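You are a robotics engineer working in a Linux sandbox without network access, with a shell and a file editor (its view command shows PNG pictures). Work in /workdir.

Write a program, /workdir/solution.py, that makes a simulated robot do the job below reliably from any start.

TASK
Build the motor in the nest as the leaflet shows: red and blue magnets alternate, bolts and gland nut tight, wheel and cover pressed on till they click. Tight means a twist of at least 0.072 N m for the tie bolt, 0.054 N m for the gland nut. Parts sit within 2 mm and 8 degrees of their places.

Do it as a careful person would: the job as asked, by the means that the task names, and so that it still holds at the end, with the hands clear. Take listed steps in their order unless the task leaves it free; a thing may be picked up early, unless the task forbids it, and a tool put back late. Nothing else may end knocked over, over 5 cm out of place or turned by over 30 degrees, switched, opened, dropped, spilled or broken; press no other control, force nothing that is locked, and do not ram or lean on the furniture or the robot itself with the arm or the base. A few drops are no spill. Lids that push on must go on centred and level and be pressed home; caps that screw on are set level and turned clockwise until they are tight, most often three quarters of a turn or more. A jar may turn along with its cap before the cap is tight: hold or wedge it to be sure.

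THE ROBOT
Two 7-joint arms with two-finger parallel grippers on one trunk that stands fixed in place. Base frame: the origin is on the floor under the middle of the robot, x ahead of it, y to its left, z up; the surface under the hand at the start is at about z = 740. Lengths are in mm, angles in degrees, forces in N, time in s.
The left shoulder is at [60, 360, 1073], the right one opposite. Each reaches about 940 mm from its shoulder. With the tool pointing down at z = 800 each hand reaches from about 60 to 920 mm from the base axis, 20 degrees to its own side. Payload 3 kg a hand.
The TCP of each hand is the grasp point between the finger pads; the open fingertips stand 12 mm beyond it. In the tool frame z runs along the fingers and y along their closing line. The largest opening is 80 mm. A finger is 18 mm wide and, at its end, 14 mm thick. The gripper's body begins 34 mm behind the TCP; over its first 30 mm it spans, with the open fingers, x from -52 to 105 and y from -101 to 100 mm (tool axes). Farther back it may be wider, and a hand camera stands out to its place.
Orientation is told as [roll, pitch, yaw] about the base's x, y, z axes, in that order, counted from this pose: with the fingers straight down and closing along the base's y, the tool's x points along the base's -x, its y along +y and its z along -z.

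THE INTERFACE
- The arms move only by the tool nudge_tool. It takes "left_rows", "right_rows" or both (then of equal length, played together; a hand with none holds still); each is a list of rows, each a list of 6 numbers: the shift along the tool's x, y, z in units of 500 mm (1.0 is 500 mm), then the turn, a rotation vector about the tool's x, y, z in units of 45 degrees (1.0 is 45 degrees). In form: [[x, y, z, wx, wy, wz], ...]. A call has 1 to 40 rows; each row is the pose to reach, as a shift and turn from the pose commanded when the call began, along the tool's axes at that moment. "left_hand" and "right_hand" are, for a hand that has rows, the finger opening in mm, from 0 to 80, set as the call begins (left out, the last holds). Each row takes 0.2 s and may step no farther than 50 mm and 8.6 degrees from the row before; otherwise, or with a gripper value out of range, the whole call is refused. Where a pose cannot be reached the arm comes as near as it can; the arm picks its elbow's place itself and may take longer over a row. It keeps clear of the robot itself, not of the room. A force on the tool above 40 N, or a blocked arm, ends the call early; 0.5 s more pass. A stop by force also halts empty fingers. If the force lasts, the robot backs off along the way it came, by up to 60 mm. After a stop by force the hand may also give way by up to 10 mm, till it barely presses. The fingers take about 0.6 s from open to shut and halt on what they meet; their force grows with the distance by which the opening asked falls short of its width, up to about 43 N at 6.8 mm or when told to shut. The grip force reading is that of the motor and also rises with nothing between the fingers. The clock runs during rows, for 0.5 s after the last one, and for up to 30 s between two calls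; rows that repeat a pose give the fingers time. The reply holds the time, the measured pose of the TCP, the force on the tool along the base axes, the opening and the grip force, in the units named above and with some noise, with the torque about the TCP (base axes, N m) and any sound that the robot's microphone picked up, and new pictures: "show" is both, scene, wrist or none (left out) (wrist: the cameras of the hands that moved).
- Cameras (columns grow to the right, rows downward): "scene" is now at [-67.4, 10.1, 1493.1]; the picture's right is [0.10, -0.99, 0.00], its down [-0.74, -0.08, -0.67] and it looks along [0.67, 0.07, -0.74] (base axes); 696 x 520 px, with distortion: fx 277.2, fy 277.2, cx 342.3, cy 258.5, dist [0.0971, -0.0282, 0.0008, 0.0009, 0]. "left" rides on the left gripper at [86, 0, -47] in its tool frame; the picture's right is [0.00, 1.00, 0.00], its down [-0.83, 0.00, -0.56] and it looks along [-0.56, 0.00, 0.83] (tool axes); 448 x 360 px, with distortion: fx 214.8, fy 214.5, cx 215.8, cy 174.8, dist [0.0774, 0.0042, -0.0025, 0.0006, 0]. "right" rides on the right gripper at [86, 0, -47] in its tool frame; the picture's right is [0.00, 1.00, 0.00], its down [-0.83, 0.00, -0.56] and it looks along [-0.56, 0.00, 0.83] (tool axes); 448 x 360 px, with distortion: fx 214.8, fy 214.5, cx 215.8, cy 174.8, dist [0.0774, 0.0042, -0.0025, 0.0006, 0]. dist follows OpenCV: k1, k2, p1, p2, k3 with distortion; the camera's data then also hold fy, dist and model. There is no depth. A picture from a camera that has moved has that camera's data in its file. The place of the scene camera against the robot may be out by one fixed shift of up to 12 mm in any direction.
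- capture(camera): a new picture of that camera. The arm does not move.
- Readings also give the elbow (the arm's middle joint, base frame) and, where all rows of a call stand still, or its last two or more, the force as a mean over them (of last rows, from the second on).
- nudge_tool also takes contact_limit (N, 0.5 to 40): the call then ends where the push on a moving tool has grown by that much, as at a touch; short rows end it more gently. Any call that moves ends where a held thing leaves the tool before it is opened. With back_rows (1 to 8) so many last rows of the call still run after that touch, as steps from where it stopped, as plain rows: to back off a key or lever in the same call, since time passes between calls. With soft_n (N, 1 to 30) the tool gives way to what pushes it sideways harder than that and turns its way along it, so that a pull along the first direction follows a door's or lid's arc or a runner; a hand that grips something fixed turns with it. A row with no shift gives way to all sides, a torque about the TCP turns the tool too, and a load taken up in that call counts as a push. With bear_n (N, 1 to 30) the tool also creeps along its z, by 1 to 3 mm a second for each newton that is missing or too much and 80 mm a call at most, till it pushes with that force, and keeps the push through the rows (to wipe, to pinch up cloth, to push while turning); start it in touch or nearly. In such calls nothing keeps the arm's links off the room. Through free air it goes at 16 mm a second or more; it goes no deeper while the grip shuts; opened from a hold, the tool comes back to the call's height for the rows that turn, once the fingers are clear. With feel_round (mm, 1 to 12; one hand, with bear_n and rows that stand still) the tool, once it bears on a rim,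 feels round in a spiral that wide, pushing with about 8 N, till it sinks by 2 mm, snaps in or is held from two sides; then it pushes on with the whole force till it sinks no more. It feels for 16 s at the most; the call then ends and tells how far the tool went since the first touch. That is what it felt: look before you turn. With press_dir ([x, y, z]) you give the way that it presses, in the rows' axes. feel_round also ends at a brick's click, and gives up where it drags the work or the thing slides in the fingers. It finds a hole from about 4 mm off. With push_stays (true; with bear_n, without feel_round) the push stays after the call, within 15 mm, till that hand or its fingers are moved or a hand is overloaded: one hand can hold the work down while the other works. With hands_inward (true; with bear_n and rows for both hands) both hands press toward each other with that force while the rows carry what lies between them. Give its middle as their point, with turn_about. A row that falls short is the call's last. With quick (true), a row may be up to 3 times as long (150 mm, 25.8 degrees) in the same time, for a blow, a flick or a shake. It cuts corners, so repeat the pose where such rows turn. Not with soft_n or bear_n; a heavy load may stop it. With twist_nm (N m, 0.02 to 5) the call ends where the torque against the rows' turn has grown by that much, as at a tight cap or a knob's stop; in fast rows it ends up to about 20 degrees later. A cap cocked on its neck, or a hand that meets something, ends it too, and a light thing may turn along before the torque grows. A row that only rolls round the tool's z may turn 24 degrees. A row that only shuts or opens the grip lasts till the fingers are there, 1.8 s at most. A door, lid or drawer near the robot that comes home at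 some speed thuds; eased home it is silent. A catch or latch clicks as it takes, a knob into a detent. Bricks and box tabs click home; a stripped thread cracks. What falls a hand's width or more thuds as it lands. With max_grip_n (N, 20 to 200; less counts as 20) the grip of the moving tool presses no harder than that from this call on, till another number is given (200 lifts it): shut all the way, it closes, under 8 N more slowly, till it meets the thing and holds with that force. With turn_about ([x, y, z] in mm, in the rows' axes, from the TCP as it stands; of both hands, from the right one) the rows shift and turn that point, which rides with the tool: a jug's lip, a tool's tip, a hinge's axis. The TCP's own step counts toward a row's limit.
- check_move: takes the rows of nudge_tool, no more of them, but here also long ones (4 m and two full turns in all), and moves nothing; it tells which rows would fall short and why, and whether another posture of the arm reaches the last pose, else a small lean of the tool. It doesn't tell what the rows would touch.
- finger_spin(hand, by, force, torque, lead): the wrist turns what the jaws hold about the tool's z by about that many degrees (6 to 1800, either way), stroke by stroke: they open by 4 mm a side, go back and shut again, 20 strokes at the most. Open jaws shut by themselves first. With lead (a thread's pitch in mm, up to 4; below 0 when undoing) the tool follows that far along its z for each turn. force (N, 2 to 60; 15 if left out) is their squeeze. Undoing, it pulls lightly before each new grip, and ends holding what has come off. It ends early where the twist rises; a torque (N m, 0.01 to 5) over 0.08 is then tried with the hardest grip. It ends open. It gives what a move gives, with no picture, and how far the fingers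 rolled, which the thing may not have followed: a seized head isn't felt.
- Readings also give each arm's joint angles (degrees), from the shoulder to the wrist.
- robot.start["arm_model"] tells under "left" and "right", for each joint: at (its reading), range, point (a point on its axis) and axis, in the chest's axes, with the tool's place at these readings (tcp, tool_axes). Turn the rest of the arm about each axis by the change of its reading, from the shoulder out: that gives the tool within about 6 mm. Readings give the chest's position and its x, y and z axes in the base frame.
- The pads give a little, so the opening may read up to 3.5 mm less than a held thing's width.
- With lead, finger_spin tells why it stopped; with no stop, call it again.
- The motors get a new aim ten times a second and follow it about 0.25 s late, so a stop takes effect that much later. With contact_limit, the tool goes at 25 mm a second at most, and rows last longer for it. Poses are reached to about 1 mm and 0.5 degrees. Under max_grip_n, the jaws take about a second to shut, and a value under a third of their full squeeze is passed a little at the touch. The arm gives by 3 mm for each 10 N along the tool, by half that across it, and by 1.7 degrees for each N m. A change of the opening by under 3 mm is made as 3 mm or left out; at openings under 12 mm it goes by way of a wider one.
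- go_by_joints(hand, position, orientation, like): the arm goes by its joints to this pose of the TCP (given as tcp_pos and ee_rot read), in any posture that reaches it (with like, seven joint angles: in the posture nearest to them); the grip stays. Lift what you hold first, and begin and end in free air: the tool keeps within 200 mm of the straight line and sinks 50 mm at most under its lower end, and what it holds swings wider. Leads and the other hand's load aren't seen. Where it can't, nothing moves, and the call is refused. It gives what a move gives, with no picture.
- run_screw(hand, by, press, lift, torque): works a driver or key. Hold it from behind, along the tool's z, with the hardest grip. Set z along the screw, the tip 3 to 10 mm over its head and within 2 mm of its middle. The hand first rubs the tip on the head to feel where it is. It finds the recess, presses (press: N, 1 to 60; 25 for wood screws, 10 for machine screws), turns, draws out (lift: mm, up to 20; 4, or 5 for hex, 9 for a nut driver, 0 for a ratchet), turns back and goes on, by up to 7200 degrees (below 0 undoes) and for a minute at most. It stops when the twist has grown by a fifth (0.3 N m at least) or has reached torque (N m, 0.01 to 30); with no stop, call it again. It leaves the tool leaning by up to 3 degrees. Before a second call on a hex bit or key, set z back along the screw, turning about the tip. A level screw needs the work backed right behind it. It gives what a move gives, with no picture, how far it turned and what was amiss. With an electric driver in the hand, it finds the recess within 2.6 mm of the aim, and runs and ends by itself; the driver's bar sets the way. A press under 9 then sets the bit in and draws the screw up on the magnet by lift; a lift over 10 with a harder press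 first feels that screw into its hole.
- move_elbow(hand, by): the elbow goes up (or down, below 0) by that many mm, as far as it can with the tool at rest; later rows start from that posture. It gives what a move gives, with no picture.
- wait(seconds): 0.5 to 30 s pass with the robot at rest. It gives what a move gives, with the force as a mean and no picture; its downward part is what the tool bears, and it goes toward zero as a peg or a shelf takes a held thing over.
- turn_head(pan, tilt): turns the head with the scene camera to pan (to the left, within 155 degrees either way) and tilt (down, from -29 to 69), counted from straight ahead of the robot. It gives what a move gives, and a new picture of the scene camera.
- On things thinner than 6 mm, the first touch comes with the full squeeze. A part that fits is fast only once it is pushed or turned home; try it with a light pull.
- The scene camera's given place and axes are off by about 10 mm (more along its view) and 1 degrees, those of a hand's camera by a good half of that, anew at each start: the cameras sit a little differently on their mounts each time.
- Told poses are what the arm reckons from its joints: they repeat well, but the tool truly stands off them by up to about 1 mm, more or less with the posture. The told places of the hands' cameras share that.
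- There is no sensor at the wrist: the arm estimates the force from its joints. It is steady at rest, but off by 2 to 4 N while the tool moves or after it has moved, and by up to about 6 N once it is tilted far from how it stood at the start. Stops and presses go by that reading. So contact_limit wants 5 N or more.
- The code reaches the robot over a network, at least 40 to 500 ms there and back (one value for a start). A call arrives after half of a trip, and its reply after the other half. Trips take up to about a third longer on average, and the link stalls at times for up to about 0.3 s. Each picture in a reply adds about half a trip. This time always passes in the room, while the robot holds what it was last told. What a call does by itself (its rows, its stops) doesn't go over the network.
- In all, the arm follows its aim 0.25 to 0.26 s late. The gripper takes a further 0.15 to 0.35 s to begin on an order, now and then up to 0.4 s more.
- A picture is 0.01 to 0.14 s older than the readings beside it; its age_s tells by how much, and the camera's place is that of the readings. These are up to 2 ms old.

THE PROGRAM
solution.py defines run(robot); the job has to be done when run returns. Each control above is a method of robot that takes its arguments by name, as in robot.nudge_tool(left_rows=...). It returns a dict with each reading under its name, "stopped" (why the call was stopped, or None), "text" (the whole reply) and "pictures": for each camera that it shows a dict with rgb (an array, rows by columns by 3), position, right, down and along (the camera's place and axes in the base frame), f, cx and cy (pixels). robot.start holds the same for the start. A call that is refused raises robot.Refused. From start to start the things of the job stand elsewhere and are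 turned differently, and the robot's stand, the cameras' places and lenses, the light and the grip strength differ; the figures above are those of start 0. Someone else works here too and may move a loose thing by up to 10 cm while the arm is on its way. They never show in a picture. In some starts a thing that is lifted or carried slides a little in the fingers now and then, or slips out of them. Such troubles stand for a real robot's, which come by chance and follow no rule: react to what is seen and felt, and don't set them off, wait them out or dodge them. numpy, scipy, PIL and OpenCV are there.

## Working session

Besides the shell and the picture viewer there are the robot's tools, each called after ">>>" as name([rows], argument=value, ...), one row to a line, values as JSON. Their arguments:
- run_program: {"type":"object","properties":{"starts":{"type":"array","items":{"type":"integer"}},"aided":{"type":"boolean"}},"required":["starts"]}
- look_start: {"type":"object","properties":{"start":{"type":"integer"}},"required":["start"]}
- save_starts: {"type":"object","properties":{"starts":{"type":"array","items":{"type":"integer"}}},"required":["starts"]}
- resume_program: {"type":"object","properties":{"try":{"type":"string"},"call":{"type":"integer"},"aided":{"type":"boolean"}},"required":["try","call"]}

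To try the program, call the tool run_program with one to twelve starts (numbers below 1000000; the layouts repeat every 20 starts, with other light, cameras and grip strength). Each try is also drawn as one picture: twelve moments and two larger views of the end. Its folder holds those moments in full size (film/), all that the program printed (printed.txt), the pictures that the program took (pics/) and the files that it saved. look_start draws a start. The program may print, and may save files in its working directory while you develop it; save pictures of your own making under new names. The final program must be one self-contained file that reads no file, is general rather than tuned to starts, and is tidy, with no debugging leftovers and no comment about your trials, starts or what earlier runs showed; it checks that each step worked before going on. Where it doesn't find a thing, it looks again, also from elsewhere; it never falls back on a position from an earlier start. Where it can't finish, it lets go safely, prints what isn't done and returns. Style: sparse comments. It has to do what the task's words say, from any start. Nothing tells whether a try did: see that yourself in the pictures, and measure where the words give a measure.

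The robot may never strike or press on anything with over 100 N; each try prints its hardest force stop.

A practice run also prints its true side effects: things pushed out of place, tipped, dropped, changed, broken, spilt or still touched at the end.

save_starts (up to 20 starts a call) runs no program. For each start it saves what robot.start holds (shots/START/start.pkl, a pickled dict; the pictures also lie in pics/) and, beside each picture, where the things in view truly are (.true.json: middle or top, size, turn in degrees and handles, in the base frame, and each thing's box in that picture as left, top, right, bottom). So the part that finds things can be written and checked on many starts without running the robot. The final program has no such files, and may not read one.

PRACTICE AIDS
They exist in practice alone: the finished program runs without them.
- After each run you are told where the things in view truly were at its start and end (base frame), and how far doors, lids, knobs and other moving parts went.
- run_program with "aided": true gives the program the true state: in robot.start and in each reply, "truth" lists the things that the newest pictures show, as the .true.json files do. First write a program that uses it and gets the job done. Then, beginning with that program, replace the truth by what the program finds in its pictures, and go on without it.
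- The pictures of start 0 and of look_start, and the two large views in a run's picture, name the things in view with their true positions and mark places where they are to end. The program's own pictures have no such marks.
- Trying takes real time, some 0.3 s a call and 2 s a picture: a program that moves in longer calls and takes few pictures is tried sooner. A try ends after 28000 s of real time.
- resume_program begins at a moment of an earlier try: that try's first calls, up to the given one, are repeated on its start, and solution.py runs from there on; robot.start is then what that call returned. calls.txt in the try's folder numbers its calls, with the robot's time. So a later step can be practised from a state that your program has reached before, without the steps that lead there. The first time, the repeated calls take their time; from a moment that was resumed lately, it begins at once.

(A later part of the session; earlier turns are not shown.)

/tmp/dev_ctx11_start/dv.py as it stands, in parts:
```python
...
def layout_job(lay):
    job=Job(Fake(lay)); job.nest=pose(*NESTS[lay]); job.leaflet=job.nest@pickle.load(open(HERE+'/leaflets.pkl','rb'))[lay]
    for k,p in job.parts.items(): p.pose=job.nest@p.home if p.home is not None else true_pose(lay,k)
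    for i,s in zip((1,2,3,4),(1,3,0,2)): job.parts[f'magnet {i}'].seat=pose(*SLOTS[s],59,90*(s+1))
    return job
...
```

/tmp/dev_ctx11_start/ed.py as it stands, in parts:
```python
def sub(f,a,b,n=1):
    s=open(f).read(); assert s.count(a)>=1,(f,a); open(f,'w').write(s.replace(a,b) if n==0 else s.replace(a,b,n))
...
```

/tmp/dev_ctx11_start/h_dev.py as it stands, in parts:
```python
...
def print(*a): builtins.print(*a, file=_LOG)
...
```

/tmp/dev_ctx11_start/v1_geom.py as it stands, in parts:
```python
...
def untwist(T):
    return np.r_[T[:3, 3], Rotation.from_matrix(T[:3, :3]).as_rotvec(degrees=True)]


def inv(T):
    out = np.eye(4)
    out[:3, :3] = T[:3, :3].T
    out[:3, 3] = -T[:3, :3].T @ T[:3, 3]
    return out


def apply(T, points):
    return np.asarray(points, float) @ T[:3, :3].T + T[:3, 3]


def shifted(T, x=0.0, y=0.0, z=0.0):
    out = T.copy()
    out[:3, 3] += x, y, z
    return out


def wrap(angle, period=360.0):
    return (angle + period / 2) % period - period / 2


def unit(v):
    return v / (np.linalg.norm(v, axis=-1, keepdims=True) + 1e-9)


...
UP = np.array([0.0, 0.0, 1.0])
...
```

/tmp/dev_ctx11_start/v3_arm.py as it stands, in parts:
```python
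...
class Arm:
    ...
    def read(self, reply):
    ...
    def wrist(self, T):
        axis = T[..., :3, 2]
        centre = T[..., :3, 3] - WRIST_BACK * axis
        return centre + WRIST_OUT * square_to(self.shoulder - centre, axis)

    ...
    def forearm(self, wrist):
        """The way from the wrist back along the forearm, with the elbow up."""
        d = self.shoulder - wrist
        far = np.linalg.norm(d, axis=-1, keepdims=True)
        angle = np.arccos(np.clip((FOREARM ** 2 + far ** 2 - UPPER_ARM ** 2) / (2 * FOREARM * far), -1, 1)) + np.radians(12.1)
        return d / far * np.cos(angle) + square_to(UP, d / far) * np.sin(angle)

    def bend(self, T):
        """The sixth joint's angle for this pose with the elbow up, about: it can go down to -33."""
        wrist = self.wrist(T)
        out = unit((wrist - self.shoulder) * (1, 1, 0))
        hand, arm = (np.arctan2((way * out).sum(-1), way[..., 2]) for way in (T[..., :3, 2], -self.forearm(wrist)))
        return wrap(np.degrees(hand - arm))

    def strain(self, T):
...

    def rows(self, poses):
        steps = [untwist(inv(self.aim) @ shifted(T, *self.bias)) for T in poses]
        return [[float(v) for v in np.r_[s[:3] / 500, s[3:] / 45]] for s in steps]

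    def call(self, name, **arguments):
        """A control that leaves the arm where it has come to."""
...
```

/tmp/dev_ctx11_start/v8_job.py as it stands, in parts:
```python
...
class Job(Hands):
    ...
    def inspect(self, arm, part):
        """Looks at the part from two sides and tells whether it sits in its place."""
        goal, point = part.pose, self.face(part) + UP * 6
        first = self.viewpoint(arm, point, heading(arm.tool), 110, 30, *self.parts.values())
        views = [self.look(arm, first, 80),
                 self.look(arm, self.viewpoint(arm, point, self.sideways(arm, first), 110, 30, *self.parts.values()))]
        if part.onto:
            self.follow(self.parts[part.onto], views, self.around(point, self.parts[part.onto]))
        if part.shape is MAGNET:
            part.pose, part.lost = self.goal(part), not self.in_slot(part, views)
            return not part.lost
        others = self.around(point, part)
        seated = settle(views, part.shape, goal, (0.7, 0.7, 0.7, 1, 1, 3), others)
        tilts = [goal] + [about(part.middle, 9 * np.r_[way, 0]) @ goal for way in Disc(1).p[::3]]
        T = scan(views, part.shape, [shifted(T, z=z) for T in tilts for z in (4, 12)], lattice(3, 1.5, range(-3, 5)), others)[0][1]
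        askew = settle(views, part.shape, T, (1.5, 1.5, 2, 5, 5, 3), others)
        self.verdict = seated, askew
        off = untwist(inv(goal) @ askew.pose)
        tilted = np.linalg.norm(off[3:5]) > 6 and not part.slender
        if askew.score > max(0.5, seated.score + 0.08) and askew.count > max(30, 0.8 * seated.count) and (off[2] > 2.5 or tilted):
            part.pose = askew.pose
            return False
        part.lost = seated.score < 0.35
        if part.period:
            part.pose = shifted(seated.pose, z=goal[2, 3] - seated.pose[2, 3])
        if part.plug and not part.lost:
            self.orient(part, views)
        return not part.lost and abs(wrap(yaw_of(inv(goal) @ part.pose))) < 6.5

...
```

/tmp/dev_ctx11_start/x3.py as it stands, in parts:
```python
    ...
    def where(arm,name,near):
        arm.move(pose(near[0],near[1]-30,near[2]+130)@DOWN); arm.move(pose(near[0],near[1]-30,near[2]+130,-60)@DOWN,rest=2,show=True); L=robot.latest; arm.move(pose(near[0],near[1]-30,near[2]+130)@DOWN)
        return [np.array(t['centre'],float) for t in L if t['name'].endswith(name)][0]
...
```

```bash
cd /workdir/dev; cat dv.py mk.py x1.py x6.py h_log.py; cat /tmp/t5.py
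```

```text
import pickle,os,glob,time
from PIL import Image, ImageDraw
HERE='/workdir/dev'
for f in sorted(f for f in os.listdir(HERE) if f[0]=='v' and f[1].isdigit() and f.endswith('.py')):
    exec(compile(open(os.path.join(HERE,f)).read(),f,'exec'))
np.set_printoptions(precision=2,suppress=True,linewidth=170)
def fmt(T): return f"({T[0,3]:.1f},{T[1,3]:.1f},{T[2,3]:.1f} y{yaw_of(T if T[2,2]>-.5 else T@DOWN):.1f} t{tilt_of(T):.1f})"
def rdir(run): return glob.glob(f'/workdir/runs/{run}*')[0]
def load(run,n):
    d=pickle.load(open(f'{rdir(run)}/view_{n:04d}.pkl','rb'))
    rgb=d['rgb'] if 'rgb' in d else cv2.imdecode(d['png'],1)
    t=d['told']
    v=View(dict(rgb=rgb,f=d['f'][0],fy=d['f'][1],cx=d['c'][0],cy=d['c'][1],dist=d['dist'],right=t[:3,0],down=t[:3,1],along=t[:3,2],position=t[:3,3]))
    v.camera=d['camera']; v.tool=d['tool']; v.blockers=[(fingers(round(d['gap']),1.0),v.tool)]; v.d=d; v.n=n
    return v
def numbers(run): return sorted(int(f[-8:-4]) for f in glob.glob(f'{rdir(run)}/view_*.pkl'))
class Fake:
    Refused=Exception
    def __init__(s,n=16): s.start=pickle.load(open(f'/workdir/shots/{n}/start.pkl','rb'))
def job_at(v,layout=16):
    job=Job(Fake(layout)); job.nest=v.d['nest']
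    for k,T in v.d['poses'].items(): job.parts[k].pose=T
    return job
def overlay(view,items,others=(),scale=4,half=None,lab='',gain=1.2,size=None,dots=True):
    pts=[visible_edges(view,sh,inv(view.camera)@T,others)[3] for sh,T in items]
    uv=np.vstack(pts+[view.project(apply(items[0][1],items[0][0].middle)[None])]); c=(uv.min(0)+uv.max(0))/2
    if half is None: half=int((uv.max(0)-uv.min(0)).max()/2+10)
    if size: scale=size/(2*half)
    u0,v0=np.round(c-half).astype(int)
    im=Image.fromarray(np.clip(view.image*gain,0,255).astype('uint8')).crop((u0,v0,u0+2*half,v0+2*half)).resize((int(2*half*scale),)*2,Image.BICUBIC)
    d=ImageDraw.Draw(im)
    for p,col in zip(pts if dots else [],[(255,0,255),(0,255,255),(255,255,0),(255,0,0)]*3):
        for u,v in (p-(u0,v0)+.5)*scale: d.rectangle([u-.5,v-.5,u+.5,v+.5],fill=col)
    im=im.rotate(180); ImageDraw.Draw(im).text((3,3),lab,fill=(255,255,0)); return im
def whole(v,lab='',gain=1.1,scale=1):
    im=Image.fromarray(np.clip(v.image*gain,0,255).astype('uint8')).rotate(180); im=im.resize((int(im.size[0]*scale),int(im.size[1]*scale))); ImageDraw.Draw(im).text((3,3),lab or str(getattr(v,'n','')),fill=(255,255,0)); return im
def grid(ims,cols,out='/tmp/a.png'):
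    w=max(i.size[0] for i in ims);h=max(i.size[1] for i in ims); W=Image.new('RGB',(w*min(cols,len(ims)),h*((len(ims)+cols-1)//cols)))
    for i,m in enumerate(ims): W.paste(m,((i%cols)*w,i//cols*h))
    W.save(out)
def dims(views,shape,T,others=(),window=2):
    A={}
    for v in views:
        Q=inv(v.camera)@T; P,N,ids,uv,n=visible_edges(v,shape,Q,others)
        r,w=nearest_edges(v,uv,n,window)
        a=((v.pixels(apply(Q,P+.01*N))-uv)*n).sum(1)/.01; b=((v.pixels(apply(Q,P+[0,0,.01]))-uv)*n).sum(1)/.01
        for i in set(ids):
            k=ids==i; A.setdefault(i,[]).append(np.c_[a[k],b[k],r[k],w[k],np.hypot(P[k,0],P[k,1]),P[k,2]])
    for i in sorted(A):
        M=np.vstack(A[i]); s=np.zeros(2)
        for _ in range(8):
            w=M[:,3]/(1+((M[:,2]-M[:,:2]@s)/.6)**2)**2; s=np.linalg.solve(M[:,:2].T@(M[:,:2]*w[:,None])+np.eye(2)*.5,M[:,:2].T@(w*M[:,2]))
        print(f'   curve {i} r~{M[:,4].mean():.1f} z~{M[:,5].mean():.1f} n={len(M)} dr={s[0]:+.2f} dz={s[1]:+.2f} w={M[:,3].mean():.2f} fit={w.mean():.2f}')
LOOSE=('flange','stator','shield','rotor','wheel','cover','gland nut')
LAY=pickle.load(open(HERE+'/layouts.pkl','rb')); NESTS=pickle.load(open(HERE+'/nests.pkl','rb'))
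def true_pose(layout,name):
    x,y,z,a=LAY[layout][name.split()[-1]]; return pose(x,y,z,a+(90 if name=='stator' else 0))
def survey_runs(): return [os.path.basename(d) for d in sorted(glob.glob('/workdir/runs/02[45]_*'))]
def survey_data(run):
    L=open(rdir(run)+'/log.txt').read().splitlines()
    close=[(np.array([float(x) for x in l[l.index('[')+1:l.index(']')].split()]),[int(x) for x in l[l.index(']')+1:].split()]) for l in L if l.startswith('close')]
    ns=numbers(run); return ns[8:14]+ns[22:28],close
def layout_job(lay):
    job=Job(Fake(lay)); job.nest=pose(*NESTS[lay]); job.leaflet=job.nest@pickle.load(open(HERE+'/leaflets.pkl','rb'))[lay]
    for k,p in job.parts.items(): p.pose=job.nest@p.home if p.home is not None else true_pose(lay,k)
    for i,s in zip((1,2,3,4),(1,3,0,2)): job.parts[f'magnet {i}'].seat=pose(*SLOTS[s],59,90*(s+1))
    return job
def state_job(run,n):
    d=pickle.load(open(f'{rdir(run)}/state_{n}.pkl','rb')); job=Job(Fake(int(run.split('start')[1])%20))
    for k, v in d['parts'].items(): job.parts[k].__dict__.update(v)
    job.__dict__.update(d['job'])
    for a, s in zip(job.arms, d['arms']):
        a.__dict__.update(s)
        if a.part: a.part = job.parts[a.part]
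        if isinstance(a.hold, dict): a.hold = next(h for h in (a.part.holds if a.part else [Hold(1,1)]) if not a.part or h.__dict__==a.hold or h is a.part.holds[-1])
    return job
import sys,os,glob,pickle,base64
src=''.join(open(f).read() for f in sorted(glob.glob('v[0-9]_*.py')))
if sys.argv[1]!='final':
    src+=open('h_dev.py').read()+open('h_log.py').read()
    if len(sys.argv)>3:
        d=glob.glob(f'../runs/{sys.argv[2]}*')[0]
        src+=f"\nimport base64\nN0={sys.argv[3]}\nSTATE=pickle.loads(base64.b64decode({base64.b64encode(open(f'{d}/state_{sys.argv[3]}.pkl','rb').read())!r}))\n"
    else: src+="\nN0=0\nSTATE=None\n"
    src+=open(sys.argv[1]).read()
open('../solution.py','w').write(src)
compile(src,'s','exec')
def setup(robot):
    robot=Spy(robot,N0); job=JOB[0]=Job(robot)
    if STATE: restore(job,STATE)
    return job
def main(job, last=99):
    steps = job.steps()[getattr(job,'done',0):last]
    if STATE or job.persist(job.survey, tries=2):
        while steps and job.persist(*steps[0][:2]): steps.pop(0)
    if job.nest is not None: job.persist(job.withdraw, tries=3)
    say("not done: " + steps[0][1].name if steps else "the motor is built", f"t={job.robot.t:.0f}")
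DROP=set(); RNG=[None]
_travel=Bench.travel
def travel(job, arm, T, gap=None, **o):
    if arm.part and arm.part.name in DROP and apart(arm.target,T)>60:
        DROP.discard(arm.part.name); arm.lift_elbow()
        rows=job.route(arm,T,arm.gap); k=min(int(RNG[0].integers(2,9)),len(rows)-3)
        arm.play(rows[:k]); part,arm.part=arm.part,None
        arm.play(rows[k:k+2],gap=arm.hold.girth+12)
        part.pose,part.lost=arm.load,True
        raise Trouble(f'DROPPED {part.name} row {k} of {len(rows)} at {rel(job,part.pose)}')
    return _travel(job,arm,T,gap,**o)
Bench.travel=travel
ODDS=dict(flange=.3,bearing=.2,rotor=.5,magnet=.25,ring=.6,stator=.5,washer=.5,shield=.4,bolt=.45,driver=.5,board=.6,wheel=.3,cover=.5,nut=.5)
def run(robot):
  try:
    job=setup(robot); RNG[0]=np.random.default_rng(int(robot.start['pictures']['scene']['rgb'].astype(int).sum()))
    DROP.update(k for k in job.parts if RNG[0].random()<ODDS[tn(k)]); say('drops:',', '.join(k for k in job.parts if k in DROP))
    job.persist(job.survey,tries=2); failed=[]
    for step,part,_ in job.steps():
        if part.name in failed or step.__name__ in ('tighten','put_away') and 'driver' in failed: continue
        try: ok=job.persist(step,part,tries=5)
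        except RuntimeError: ok=False; print('TIME LIMIT')
        except Exception as e: ok=False; traceback.print_exc(file=_LOG); say('ERR',repr(e))
        if not ok:
            part=job.parts['driver'] if step.__name__=='tighten' else part
            failed.append(part.name); say('FAILED',part.name,f't={job.robot.t:.0f}')
            if part.name in ('flange','rotor','stator','shield','cover'): break
            job.persist(job.withdraw,tries=2)
            if part.lost: part.pose=None
    job.persist(job.withdraw,tries=2); say('end',failed,f't={job.robot.t:.0f}')
  except Exception as e: traceback.print_exc(file=_LOG); say('ERR',repr(e))
def rel(job, T): return fmt(inv(job.nest) @ T)
def nm(job, part, T=None): return tt(job, part.name, apply(part.pose if T is None else T, part.shape.middle))
@after(Sight, 'calibrate')
def _(job, f, arm): print('calibrated', arm.side, untwist(arm.fix), 'bias', arm.bias, fmt(job.nest))
@after(Sight, 'survey')
def _(job, r):
    for p in job.parts.values():
        if p.home is None: print('   found', p.name, rel(job, p.pose), [t['centre'] - job.nest[:3, 3].round() for k, t in job.robot.truth.items() if k.endswith(tn(p.name))][:1])
@after(Sight, 'confirm')
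def _(job, ok, part, views, span, least=0, keep=False): print(f'   confirm v{views[-1].n}', ok, round(LAST[0].score, 2), LAST[0].x, rel(job, LAST[0].pose), nm(job, part, LAST[0].pose))
@after(Sight, 'check_grasp')
def _(job, ok, arm, view, doubt=0): f, slid = job.verdict; print(f'   in hand v{view.n}', round(f.score, 2), 'SLID' if f in slid else round(max([0] + [s.score for s in slid]), 2), f.x, 'load', rel(job, arm.load), nm(job, arm.part, arm.load))
@after(Sight, 'recognise')
def _(job, f, part, views, cloud, upright):
    if not upright: print(f'   recognise v{views[0].n}', len(cloud), round(f.score, 2), rel(job, f.pose), nm(job, part, f.pose))
@after(Sight, 'find')
def _(job, r, part): print('   FOUND', part.name, rel(job, part.pose), nm(job, part))
@after(Sight, 'redness')
def _(job, r, *a): print('   redness', round(r, 2))
@after(Hands, 'close_on')
def _(job, r, part, at, plan): arm = plan.arm; print('   gripped', arm.side, fmt(arm.grasp), 'lean', round(lean(arm.tool)), 'cost', round(plan.cost), 'gap', arm.gap, 'j', arm.joints.round())
@after(Planner, 'stroke')
def _(job, r, part, arm, grasp, known): print('   STROKE', part.name, rel(job, part.pose), r and (round(lean(r[0])), r[1]), len(known))
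@after(Hands, 'set_aside')
def _(job, r, arm): print('   ASIDE', rel(job, arm.load))
@after(Hands, 'hand_over')
def _(job, r, arm): print('   HANDED', r and rel(job, job.other(arm).load))
@after(Hands, 'sight_held')
def _(job, T, arm, views): print(f'   held v{views[0].n}', round(LAST[0].score, 2), untwist(inv(arm.load) @ T), 'leans', lean(arm.tool).round(), lean(job.other(arm).tool).round(), rel(job, T), nm(job, arm.part, T))
@after(Job, 'lower')
def _(job, h, arm, T, entry=0): print(f'   lowered to {h:.1f}', rel(job, arm.load), 'force', arm.force)
@after(Job, 'sink')
def _(job, ok, arm, T): print('   sunk' if ok else '   MISSED', (arm.tool - T)[:3, 3].round(1))
@after(Job, 'press')
def _(job, h, arm, part, force): print(f'   pressed {h:.1f}')
@after(Job, 'inspect')
def _(job, ok, arm, part):
    if part.shape is MAGNET: return print(f'   inspect v{job.robot.n}', ok, nm(job, part), '| base', rel(job, job.parts['rotor'].pose))
    s, a = job.verdict[:2]
    print(f'   inspect v{job.robot.n}', ok, round(s.score, 2), s.x, '| rival', round(a.score, 2), rel(job, a.pose), nm(job, part), '| base', part.onto and rel(job, job.parts[part.onto].pose))
_persist = Job.persist
def persist(job, step, *a, **k):
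    print('==', step.__name__, a[0].name if a else '', f't={job.robot.t:.0f}'); job.robot.limit = job.robot.t + 450
    r = _persist(job, step, *a, **k)
    if r and a: a[0].fitted = True
    job.done = getattr(job, 'done', 0) + bool(r and a); job.verdict = None
    snapshot(job, 'ok' if r else 'FAILED'); return r
Job.persist = persist
exec(open('/workdir/dev/dv.py').read())
import sys
def prep(lay,name):
    job=layout_job(lay)
    for k,p in job.parts.items():
        if k==name: break
        if k!='driver': p.pose=job.goal(p); p.fitted=True
    for a in job.arms: a.aim=a.told=a.home.copy()
    return job
def try_hand(job,part,plan):
    arm=plan.arm; other=job.other(arm); keep=part.pose; part.pose=None
    M=job.meetings(arm,part,plan.grasp,plan.hold); why=[]
    for grasp,q in M[:60]:
        A,B=q.pose@grasp,q.pose@q.grasp
        po=[a.posture(T) is not None for a,T in ((arm,A),(other,B),(other,B@pose(z=-110)))]
        if not all(po): why.append('P'+''.join(str(int(x)) for x in po)); continue
        try: g=hand_gap(A,plan.hold.width,job.route(other,B@pose(z=-110),80),80).min()
        except Trouble: why.append('T'); continue
        if g>25: part.pose=keep; return f'ok#{len(why)} z{q.pose[2,3]-740:.0f} l{lean(A):.0f}/{lean(B):.0f}'
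        why.append('G')
    part.pose=keep
    return f'NO {len(M)} {sorted(set(why))} take={len(list(job.takeovers(part,plan.grasp,plan.hold)))}'
if __name__=='__main__':
 for lay in map(int,sys.argv[1:]):
  for name in ('flange','balance ring','stator','shield','hall board','cover','gland nut'):
    job=prep(lay,name); p=job.parts[name]; out=[]
    for y in (220,-220):
        p.pose=job.nest@pose(-150,y,0)@p.flip
        picks=job.picks(p,True)
        if not picks: out.append('nopick'); continue
        plan=next((q for q in picks[:300] if any(job.takeovers(p,q.grasp,q.hold))),picks[0])
        out.append(plan.arm.side[0]+f' {lean(plan.pose@plan.grasp):.0f} '+try_hand(job,p,plan))
    print(lay,job.nest[:2,3],name,out,flush=True)
```

```bash
cd /workdir/dev; rm -rf /tmp/dev_ctx12_start; cp -r /workdir/dev /tmp/dev_ctx12_start; cat ed.py; cat > /tmp/e1.py <<'E'
exec(open('/workdir/dev/ed.py').read())
sub('v3_arm.py','''        wrist = self.wrist(T)
        out = unit((wrist - self.shoulder) * (1, 1, 0))
        hand, arm = (np.arctan2((way * out).sum(-1), way[..., 2]) for way in (T[..., :3, 2], -self.forearm(wrist)))
        return wrap(np.degrees(hand - arm))
''','''        wrist, axis = self.wrist(T), T[..., :3, 2]
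        out = unit((wrist - self.shoulder) * (1, 1, 0))
        hand, arm = (np.arctan2((way * out).sum(-1), way[..., 2]) for way in (axis, -self.forearm(wrist)))
        aside = np.abs((axis * np.cross(UP, out)).sum(-1))
        return np.where(aside > 0.7, 90 * aside, wrap(np.degrees(hand - arm)))
''')
sub('v3_arm.py','''    def rows(self, poses):
        steps = [untwist(inv(self.aim) @ shifted(T, *self.bias)) for T in poses]
        return [[float(v) for v in np.r_[s[:3] / 500, s[3:] / 45]] for s in steps]

''','')
sub('v8_job.py','''        tilted = np.linalg.norm(off[3:5]) > 6 and not part.slender
''','''        sunk = apply(inv(goal) @ askew.pose, part.shape.points)[:, 2].min() < -0.8
        tilted = np.linalg.norm(off[3:5]) > 6 and not (part.slender or sunk)
''')
sub('v8_job.py','part.lost = seated.score < 0.35','part.lost = seated.score < 0.42')
E
python3 /tmp/e1.py; python3 - <<'E'
exec(open('/workdir/dev/dv.py').read())
j=layout_job(16); print(j.arms[0].limits)
E
export OMP_NUM_THREADS=1; (timeout 500 python3 /tmp/t5.py 16 2 > /tmp/o1.txt 2>&1 &  timeout 500 python3 /tmp/t5.py 5 11 > /tmp/o2.txt 2>&1; wait); cat /tmp/o1.txt /tmp/o2.txt
```

```text
def sub(f,a,b,n=1):
    s=open(f).read(); assert s.count(a)>=1,(f,a); open(f,'w').write(s.replace(a,b) if n==0 else s.replace(a,b,n))
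def cut(f,a,b,new):
    s=open(f).read(); i=s.index(a); j=s.index(b,i+1) if b else len(s); open(f,'w').write(s[:i]+new+s[j:])
[[-164.  -99. -164.    6. -164.  -33. -209.]
 [ 164.   99.  164.  174.  164.  179.  119.]]
16 [570. -50.] flange ['l 0 ok#0 z153 l90/90', 'r 0 ok#1 z128 l90/90']
16 [570. -50.] balance ring ['l 0 ok#0 z153 l90/90', 'r 0 ok#1 z128 l90/90']
16 [570. -50.] stator ['l 0 ok#0 z117 l90/90', 'r 0 ok#0 z118 l90/90']
16 [570. -50.] shield ['l 0 ok#1 z127 l90/90', 'r 0 ok#1 z127 l90/90']
16 [570. -50.] hall board ['l 0 ok#0 z125 l90/90', 'r 0 ok#0 z125 l90/90']
16 [570. -50.] cover ['l 0 ok#1 z122 l90/90', 'r 0 ok#0 z125 l90/90']
16 [570. -50.] gland nut ['l 0 ok#1 z127 l90/90', 'r 0 ok#1 z125 l90/90']
2 [720. -50.] flange ['l 0 ok#0 z117 l90/90', 'r 0 ok#0 z127 l90/90']
2 [720. -50.] balance ring ['l 0 ok#0 z127 l90/90', 'r 0 ok#0 z127 l90/90']
2 [720. -50.] stator ['l 0 ok#0 z125 l90/90', 'r 0 ok#0 z122 l90/90']
2 [720. -50.] shield ['l 0 ok#1 z127 l90/90', 'r 0 ok#1 z127 l90/90']
2 [720. -50.] hall board ['l 0 ok#0 z125 l90/90', 'r 0 ok#0 z125 l90/90']
2 [720. -50.] cover ['l 0 ok#0 z128 l90/90', 'r 0 ok#0 z125 l90/90']
2 [720. -50.] gland nut ['l 0 ok#1 z122 l90/90', 'r 0 ok#1 z125 l90/90']
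5 [670.   0.] flange ['l 0 ok#1 z127 l90/90', 'r 0 ok#1 z127 l90/90']
5 [670.   0.] balance ring ['l 0 ok#1 z127 l90/90', 'r 0 ok#1 z127 l90/90']
5 [670.   0.] stator ['l 0 ok#0 z117 l90/90', 'r 0 ok#0 z117 l90/90']
5 [670.   0.] shield ['l 0 ok#1 z127 l90/90', 'r 0 ok#1 z127 l90/90']
5 [670.   0.] hall board ['l 0 ok#0 z125 l90/90', 'r 0 ok#0 z125 l90/90']
5 [670.   0.] cover ['l 0 ok#0 z128 l90/90', 'r 0 ok#0 z128 l90/90']
5 [670.   0.] gland nut ['l 0 ok#1 z122 l90/90', 'r 0 ok#1 z122 l90/90']
11 [670. 150.] flange ['l 0 ok#0 z127 l90/90', 'r 0 ok#0 z130 l90/90']
11 [670. 150.] balance ring ['l 0 ok#0 z127 l90/90', 'r 0 ok#0 z130 l90/90']
11 [670. 150.] stator ['l 0 ok#0 z117 l90/90', 'r 0 ok#0 z117 l90/90']
11 [670. 150.] shield ['l 0 ok#1 z127 l90/90', 'r 0 ok#1 z127 l90/90']
11 [670. 150.] hall board ['l 0 ok#0 z127 l90/90', 'r 0 ok#0 z125 l90/90']
11 [670. 150.] cover ['l 0 ok#1 z122 l90/90', 'r 0 ok#1 z122 l90/90']
11 [670. 150.] gland nut ['l 0 ok#1 z127 l90/90', 'r 0 ok#1 z127 l90/90']
```

```bash
cd /workdir; grep -h "inspect v" runs/03[3-6]*/log.txt | grep -v "base None" | head -0; python3 - <<'E'
import glob,re,collections
D=collections.defaultdict(list)
for f in sorted(glob.glob('/workdir/runs/03[0-6]*/log.txt')):
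    cur=None
    for l in open(f):
        if l.startswith('=='): cur=l.split(' t=')[0][3:]
        m=re.match(r'\s+inspect v(\d+) (True|False) ([0-9.]+) ',l)
        if m: D[re.sub(r' \d$','',cur)].append((float(m[3]),m[2],f.split('/')[3],m[1]))
for k,v in D.items():
    v.sort(); print(k,len(v),[(a,b[0],c[:3]+c[9:]) for a,b,c,d in v[:5]])
E
```

```text
fit flange 23 [(0.24, 'F', '036323'), (0.6, 'T', '036334'), (0.61, 'T', '033305'), (0.61, 'T', '033314'), (0.62, 'T', '036337')]
fit front bearing 21 [(0.67, 'T', '036337'), (0.7, 'T', '033317'), (0.72, 'T', '036334'), (0.74, 'T', '033301'), (0.74, 'T', '033310')]
fit rotor 19 [(0.58, 'T', '036334'), (0.6, 'T', '033305'), (0.66, 'F', '036331'), (0.66, 'T', '033304'), (0.66, 'T', '033315')]
fit balance ring 17 [(0.57, 'T', '036334'), (0.58, 'T', '033319'), (0.61, 'T', '036336'), (0.62, 'T', '033301'), (0.63, 'T', '033304')]
fit stator 18 [(0.6, 'T', '033305'), (0.69, 'T', '033301'), (0.69, 'T', '033304'), (0.69, 'T', '036334'), (0.69, 'T', '036338')]
fit rear bearing 18 [(0.5, 'T', '036329'), (0.72, 'T', '036334'), (0.72, 'T', '036336'), (0.72, 'T', '036338'), (0.73, 'T', '033301')]
fit washer 19 [(0.3, 'F', '036329'), (0.64, 'F', '036334'), (0.68, 'T', '033304'), (0.69, 'T', '033301'), (0.69, 'T', '036336')]
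fit shield 18 [(0.55, 'T', '033314'), (0.58, 'T', '033304'), (0.59, 'T', '036334'), (0.63, 'T', '033305'), (0.67, 'T', '033319')]
fit bolt 70 [(0.39, 'T', '036329'), (0.51, 'T', '036329'), (0.53, 'T', '033304'), (0.54, 'T', '036334'), (0.56, 'T', '033319')]
fit hall board 17 [(0.16, 'F', '036329'), (0.55, 'T', '033319'), (0.56, 'T', '033317'), (0.59, 'T', '033313'), (0.62, 'T', '033304')]
click_on wheel 19 [(0.11, 'F', '036329'), (0.12, 'F', '033312'), (0.13, 'F', '034312'), (0.6, 'T', '033314'), (0.61, 'T', '033319')]
click_on cover 16 [(0.57, 'T', '033304'), (0.59, 'T', '033305'), (0.63, 'T', '033300'), (0.63, 'T', '033319'), (0.65, 'T', '033314')]
screw_on gland nut 16 [(0.84, 'T', '033314'), (0.84, 'T', '036334'), (0.85, 'T', '033304'), (0.85, 'T', '033317'), (0.85, 'T', '033319')]
square_up rotor 5 [(0.56, 'T', '033304'), (0.61, 'T', '033305'), (0.73, 'T', '033312'), (0.73, 'T', '033313'), (0.75, 'T', '033310')]
```

```bash
cd /workdir; cat dev/h_dev.py | head -90; grep -H -E "recognise|FOUND|DROPPED|slipped" runs/036*/log.txt | grep -E -A2 "DROPPED (flange|balance|stator|shield|hall|cover|gland)|slipped" | cut -c10-220 | head -90
```

```text
# ================= dev harness
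import pickle, time, os, traceback, builtins, warnings
np.set_printoptions(precision=2, suppress=True, linewidth=190)
_LOG = open('log.txt', 'w', buffering=1)
def print(*a): builtins.print(*a, file=_LOG)
say = builtins.print
TRUE_NAME = {"flange": "flange", "rotor": "rotor", "stator": "stator", "shield": "shield", "wheel": "wheel", "cover": "cover", "gland nut": "nut", "hall board": "board", "balance ring": "ring", "washer": "washer"}
def tn(name): return TRUE_NAME.get(name) or [w for w in ('bearing', 'magnet', 'bolt', 'driver') if w in name][0]
class Spy:
    def __init__(s, robot, n0=0):
        s._r = robot; s.start = robot.start; s.n = n0; s.truth = {}; s.latest = []; s.note(robot.start); s.Refused = robot.Refused; s.t = robot.start.get('t', 0); s.hard = ''; s.limit = 1e9
    def note(s, o):
        if o.get('truth'):
            s.latest = o['truth']
            for t in o['truth']: s.truth[t['name']] = t
    def __getattr__(s, name):
        f = getattr(s._r, name)
        def g(**k):
            if s.t > s.limit: raise RuntimeError('dev time limit')
            o = f(**k); s.n += 1; s.note(o); s.t = o.get('t', s.t)
            known = ("stops so far", 'left_', 'right_', 't:', 'chest', 'head', 'left joints', 'right joints', 'truth')
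            extra = [l for l in o['text'].split('\n') if not l.startswith(known) and l != s.hard]
            for l in extra:
                if l.startswith('hardest press'): s.hard = l
            if extra and name not in ('capture', 'move_elbow'):
                t = ' | '.join(extra)
                for a, b in (("; the commanded pose now lies on the row's line, as far along as the tool got", ''), ('the force on the tool changed by as much as was asked', 'touch'), ('; the commanded pose is now the measured one', ''), ('stopped in row', 'row'), (' hand)', ')')): t = t.replace(a, b)
                print(f'   [{s.n} {name.replace("nudge_tool", "")}]', t[:300])
            return o
        return g
def fmt(T): return f"({T[0,3]:.1f},{T[1,3]:.1f},{T[2,3]:.1f} y{yaw_of(T if T[2,2]>-.5 else T@DOWN):.1f} t{tilt_of(T):.1f})"
SKIP = ('robot', 'arms', 'parts')
def snapshot(job, tag):
    d = dict(parts={k: {a: getattr(p, a) for a in ('pose', 'fitted', 'seat', 'lost', 'colour', 'oriented', 'fast')} for k, p in job.parts.items()},
             job={k: v for k, v in job.__dict__.items() if k not in SKIP},
             arms=[{k: (v.name if k == 'part' and v else v.__dict__ if k == 'hold' and v else v) for k, v in a.__dict__.items() if k not in ('robot', 'reply')} for a in job.arms])
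    pickle.dump(d, open(f'state_{job.robot.n}.pkl', 'wb')); print(f'## state {job.robot.n} t={job.robot.t:.0f} {tag}')
def restore(job, d):
    for k, v in d['parts'].items(): job.parts[k].__dict__.update(v)
    job.__dict__.update(d['job'])
    for a, s in zip(job.arms, d['arms']):
        a.__dict__.update(s)
        if a.part: a.part = job.parts[a.part]
        if isinstance(a.hold, dict): h = Hold(1, 1); h.__dict__.update(a.hold); a.hold = h
        a.reply = {}
def truths(job, name, near, within=60):
    return [t for t in job.robot.latest if t['name'].endswith(tn(name)) and np.linalg.norm(np.array(t['centre'][:2]) - near[:2]) < within]
def tt(job, name, near, within=45, rel=None):
    rel = job.nest[:3, 3] if rel is None else rel
    ts = sorted(truths(job, name, near, within), key=lambda t: np.linalg.norm(np.array(t['centre']) - near))[:1]
    return ' '.join(f"TRUE{np.round(np.array(t['centre']) - rel).astype(int).tolist()} z{t['foot_top_z'][0]-740:.0f}..{t['foot_top_z'][1]-740:.0f} y{t['yaw']:.0f} t{t['tilt']}" for t in ts)
def after(cls, name):
    def deco(hook):
        f = getattr(cls, name)
        def g(self, *a, **k):
            r = f(self, *a, **k); hook(self, r, *a, **k); return r
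        setattr(cls, name, g)
    return deco
JOB = [None]
@after(Arm, 'view')
def _(arm, v):
    job = JOB[0]
    pickle.dump(dict(f=v.f, c=v.c, dist=v.dist, told=v.told, camera=v.camera, tool=v.tool, gap=arm.gap, side=arm.side, truth=job.robot.latest, nest=job.nest, part=arm.part and arm.part.name, grasp=arm.grasp,
                     other=(job.other(arm).tool, job.other(arm).gap), png=cv2.imencode('.png', v.rgb)[1], poses={k: p.pose for k, p in job.parts.items()}), open(f'view_{job.robot.n:04d}.pkl', 'wb'))
    v.n = job.robot.n
_settle = settle
def settle(views, shape, T, *a, **k):
    fit = _settle(views, shape, T, *a, **k); LAST[:] = [fit]; return fit
LAST = []
start323/log.txt:DROPPED flange row 2 of 21 at (125.3,53.6,49.1 y5.7 t0.6)
start323/log.txt:   recognise v73 5503 0.78 (124.2,56.7,0.3 y6.2 t0.3) TRUE[124, 57, 7] z0..13 y-174 t0
start323/log.txt:   FOUND flange (124.2,56.7,0.3 y6.2 t0.3) TRUE[124, 57, 7] z0..13 y-174 t0
start323/log.txt:the flange slipped out of the left hand
start323/log.txt:   recognise v87 5628 0.49 (138.8,76.4,0.8 y87.6 t0.1) TRUE[139, 76, 7] z0..14 y-92 t180
start323/log.txt:   recognise v95 5743 0.51 (138.9,76.3,0.7 y-2.4 t0.1) TRUE[139, 76, 7] z0..14 y-92 t180

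start323/log.txt:the flange slipped out of the left hand
start323/log.txt:   recognise v162 5098 0.43 (-6.0,3.8,42.7 y-2.9 t0.4) TRUE[-6, 4, 49] z42..56 y-93 t180
start323/log.txt:   recognise v170 5033 0.45 (-6.4,3.9,42.7 y-3.0 t0.2) TRUE[-6, 4, 49] z42..56 y-93 t180
start326/log.txt:DROPPED flange row 8 of 22 at (98.9,224.6,63.4 y85.2 t0.3)
start326/log.txt:   recognise v75 4667 0.68 (110.7,279.5,13.7 y55.1 t25.2) TRUE[113, 281, 19] z-3..41 y-36 t25
start326/log.txt:   FOUND flange (110.7,279.5,13.7 y55.1 t25.2) TRUE[113, 281, 19] z-3..41 y-36 t25

start328/log.txt:DROPPED shield row 8 of 19 at (-24.9,127.2,122.0 y63.3 t0.1)
start328/log.txt:   recognise v241 5815 0.83 (-24.0,138.8,0.4 y60.7 t0.1) TRUE[-24, 139, 12] z0..23 y-119 t0
start328/log.txt:   FOUND shield (-24.0,138.8,0.4 y60.7 t0.1) TRUE[-24, 139, 12] z0..23 y-119 t0

start328/log.txt:DROPPED cover row 2 of 19 at (-168.4,66.2,54.1 y-0.1 t0.4)
start328/log.txt:   recognise v382 3916 0.68 (-168.7,67.2,0.4 y-0.1 t0.1) TRUE[-169, 67, 16] z0..32 y-36 t0
start328/log.txt:   FOUND cover (-168.7,67.2,0.4 y-0.1 t0.1) TRUE[-169, 67, 16] z0..32 y-36 t0
start329/log.txt:DROPPED flange row 5 of 21 at (-172.1,271.7,72.6 y-0.1 t0.3)
start329/log.txt:   recognise v74 5424 0.83 (-187.8,296.1,0.2 y0.2 t0.3) TRUE[-188, 296, 7] z0..13 y0 t0
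start329/log.txt:   FOUND flange (-187.8,296.1,0.2 y0.2 t0.3) TRUE[-188, 296, 7] z0..13 y0 t0

start329/log.txt:DROPPED balance ring row 6 of 20 at (49.5,201.2,63.9 y-11.1 t0.7)
start329/log.txt:   recognise v273 946 0.58 (29.0,246.8,7.7 y179.9 t179.7) TRUE[28, 247, 4] z0..8 y-72 t180
start329/log.txt:   FOUND balance ring (29.0,246.8,7.7 y179.9 t179.7) TRUE[28, 247, 4] z0..8 y-72 t180
start329/log.txt:DROPPED stator row 5 of 23 at (-95.9,137.2,78.2 y-90.6 t0.5)
start329/log.txt:   recognise v445 8211 0.68 (-97.1,140.4,-0.1 y42.3 t0.3) TRUE[-97, 142, 26] z0..52 y177 t0
start329/log.txt:   FOUND stator (-97.1,140.4,-0.1 y-92.7 t0.3) TRUE[-97, 142, 26] z0..52 y177 t0

start329/log.txt:DROPPED cover row 8 of 20 at (112.4,-99.8,117.7 y5.0 t0.3)
start329/log.txt:   recognise v1082 15686 0.1 (92.8,76.2,33.0 y-58.1 t128.2) 
start329/log.txt:   recognise v1086 3500 0.47 (194.4,-33.9,33.7 y0.5 t146.0) TRUE[203, -33, 21] z-14..56 y144 t144

start331/log.txt:DROPPED balance ring row 8 of 20 at (38.5,154.5,91.9 y-15.4 t0.4)
start331/log.txt:   recognise v276 886 0.75 (35.4,164.2,0.0 y-0.0 t0.1) TRUE[36, 164, 4] z0..8 y-105 t0
start331/log.txt:   FOUND balance ring (35.4,164.2,0.0 y-0.0 t0.1) TRUE[36, 164, 4] z0..8 y-105 t0
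start331/log.txt:DROPPED stator row 2 of 18 at (-145.5,-40.4,52.9 y-13.7 t0.2)
start331/log.txt:   recognise v308 6376 0.76 (-137.9,-47.6,0.2 y27.7 t0.1) TRUE[-139, -47, 26] z0..52 y-107 t0
start331/log.txt:   FOUND stator (-137.9,-47.6,0.2 y-17.3 t0.1) TRUE[-139, -47, 26] z0..52 y-107 t0

start334/log.txt:the rotor slipped out of the right hand
start334/log.txt:   recognise v177 1348 0.6 (-166.1,-241.0,0.2 y80.3 t0.1) TRUE[-166, -241, 57] z0..115 y80 t0
start334/log.txt:   FOUND rotor (-166.1,-241.0,0.2 y80.3 t0.1) TRUE[-166, -241, 57] z0..115 y80 t0

start334/log.txt:DROPPED balance ring row 3 of 20 at (66.7,272.4,43.9 y-5.1 t0.4)
start334/log.txt:   recognise v271 590 0.62 (70.0,297.6,7.7 y-0.0 t0.0) TRUE[70, 298, 12] z8..16 y-91 t0
start334/log.txt:   FOUND balance ring (70.0,297.6,7.7 y-0.0 t0.0) TRUE[70, 298, 12] z8..16 y-91 t0

start334/log.txt:DROPPED shield row 7 of 18 at (-128.8,-5.1,115.5 y30.7 t0.4)
start334/log.txt:   recognise v385 5856 0.69 (-136.0,-0.9,0.7 y29.5 t0.2) TRUE[-136, -1, 12] z0..23 y120 t0
start334/log.txt:   FOUND shield (-136.0,-0.9,0.7 y29.5 t0.2) TRUE[-136, -1, 12] z0..23 y120 t0

start334/log.txt:the bolt 3 slipped out of the left hand
start334/log.txt:   recognise v620 236 0.54 (-220.5,26.2,4.3 y152.6 t89.6) TRUE[-249, 41, 3] z-4..10 y63 t88
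start334/log.txt:   FOUND bolt 3 (-220.5,26.2,4.3 y152.6 t89.6) TRUE[-249, 41, 3] z-4..10 y63 t88

start334/log.txt:DROPPED hall board row 8 of 20 at (-17.5,-154.8,92.7 y0.1 t0.5)
start334/log.txt:   recognise v772 924 0.59 (-21.5,-170.7,12.8 y92.4 t154.2) TRUE[-21, -171, 13] z-1..28 y-95 t29
start334/log.txt:   FOUND hall board (-21.5,-170.7,12.8 y92.4 t154.2) TRUE[-21, -171, 13] z-1..28 y-95 t29

start336/log.txt:the flange slipped out of the left hand
start336/log.txt:   recognise v78 5452 0.79 (-117.2,86.9,0.5 y54.8 t0.2) TRUE[-117, 87, 7] z0..13 y-35 t0
start336/log.txt:   FOUND flange (-117.2,86.9,0.5 y54.8 t0.2) TRUE[-117, 87, 7] z0..13 y-35 t0

start336/log.txt:DROPPED balance ring row 8 of 20 at (39.5,155.2,90.3 y0.4 t0.1)
start336/log.txt:   recognise v334 859 0.67 (42.9,174.5,-0.2 y-0.1 t0.1) TRUE[43, 175, 4] z0..8 y-90 t0
start336/log.txt:   FOUND balance ring (42.9,174.5,-0.2 y-0.1 t0.1) TRUE[43, 175, 4] z0..8 y-90 t0
start336/log.txt:DROPPED stator row 5 of 27 at (-120.2,-72.1,64.8 y-126.6 t0.1)
start336/log.txt:   recognise v370 8376 0.76 (-130.9,-76.1,0.0 y43.3 t0.1) TRUE[-129, -75, 26] z0..52 y133 t0
start336/log.txt:   FOUND stator (-130.9,-76.1,0.0 y-136.7 t0.1) TRUE[-129, -75, 26] z0..52 y133 t0
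start336/log.txt:the stator slipped out of the right hand
start336/log.txt:   recognise v384 8340 0.76 (-133.8,-68.5,0.1 y31.8 t0.1) TRUE[-132, -68, 26] z0..52 y122 t0
start336/log.txt:   FOUND stator (-133.8,-68.5,0.1 y-148.2 t0.1) TRUE[-132, -68, 26] z0..52 y122 t0
start336/log.txt:DROPPED shield row 8 of 21 at (-30.7,170.9,68.6 y21.7 t0.2)
start336/log.txt:   recognise v449 6027 0.76 (-34.6,194.2,0.4 y24.5 t0.0) TRUE[-35, 194, 12] z0..23 y-65 t0
start336/log.txt:   FOUND shield (-34.6,194.2,0.4 y24.5 t0.0) TRUE[-35, 194, 12] z0..23 y-65 t0

start336/log.txt:DROPPED hall board row 8 of 20 at (-17.3,-154.8,91.9 y-0.1 t0.3)
start336/log.txt:   recognise v586 1051 0.67 (-20.9,-175.4,13.0 y92.4 t156.9) TRUE[-20, -176, 13] z0..26 y-91 t28
start336/log.txt:   FOUND hall board (-20.9,-175.4,13.0 y92.4 t156.9) TRUE[-20, -176, 13] z0..26 y-91 t28

start337/log.txt:DROPPED flange row 2 of 19 at (-20.3,325.2,30.6 y33.3 t0.1)
start337/log.txt:   recognise v74 5510 0.69 (-20.6,323.7,0.6 y32.9 t0.2) TRUE[-21, 324, 7] z0..13 y33 t0
start337/log.txt:   FOUND flange (-20.6,323.7,0.6 y32.9 t0.2) TRUE[-21, 324, 7] z0..13 y33 t0

start338/log.txt:DROPPED flange row 2 of 24 at (-2.4,453.8,25.2 y26.8 t0.5)
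start338/log.txt:   recognise v82 5562 0.8 (-2.5,483.1,0.4 y29.0 t0.2) TRUE[-3, 483, 7] z0..13 y-61 t0
```

```bash
cd /workdir/dev; grep -l "recognise" t*.py /tmp/*.py; for f in $(grep -l "recognise" t*.py /tmp/*.py | tail -3); do echo "--- $f"; cat $f | head -40; done
```

```text
/tmp/r1.py
/tmp/t.py
--- /tmp/r1.py
exec(open('/workdir/dev/dv.py').read())
run='029_start269'
vs=[load(run,n) for n in numbers(run) if 174<=n<=181]; print([v.n for v in vs])
job=job_at(vs[-1],9); p=job.parts['magnet 4']; p.pose=None
c=job.nest[:3,3]+(-55,-205,20)
close=vs[-3:]
t=time.time(); cl=job.lumps(close,c,90,2.5,LEVELS); print([(len(x),(x.mean(0)-job.nest[:3,3]).round()) for x in cl[:4]],time.time()-t)
f=job.recognise(p,close,cl[0],False); print(f.score,f.count,fmt(inv(job.nest)@f.pose),apply(inv(job.nest)@f.pose,MAGNET.middle),time.time()-t)
grid([overlay(v,[(MAGNET,f.pose)],job.around(c),size=330,half=35) for v in close],3)
--- /tmp/t.py
exec(open('/workdir/dev/dv.py').read())
run='027_start225'
vs=[load(run,n) for n in (152,153,154)]; job=job_at(vs[0],5); part=job.parts['rotor']
t=time.time(); cl=job.lumps(vs,job.nest[:3,3]+(-200,-100,0),90,2.5,LEVELS); print([(len(c),c.mean(0)-job.nest[:3,3]) for c in cl],time.time()-t)
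f=job.recognise(part,vs,cl[0],False); print(f.score,fmt(inv(job.nest)@f.pose),time.time()-t); dims(vs,ROTOR,f.pose)
ims=[overlay(v,[(ROTOR,f.pose)],size=400,gain=1.4,lab=str(v.n)) for v in vs]
v=load(run,102); arm=job.arms[0]; arm.part=part; arm.grasp=v.d['grasp']; t=time.time(); print(job.check_grasp(arm,v),job.verdict[0].score,untwist(inv(arm.grasp)@v.d['grasp']),time.time()-t, apply(inv(job.nest)@v.tool@inv(arm.grasp),ROTOR.middle))
grid(ims+[overlay(v,[(ROTOR,v.tool@inv(arm.grasp))],size=400)],4)
part.pose=f.pose; picks=job.picks(part,True); t=time.time(); plan=next(p for p in picks[:300] if any(job.takeovers(part,p.grasp,p.hold))); print(picks.index(plan),plan.cost,fmt(plan.grasp),time.time()-t)
M=job.meetings(plan.arm,part,plan.grasp,plan.hold); print(len(M),M[0][1].cost,fmt(M[0][1].pose),time.time()-t)
```

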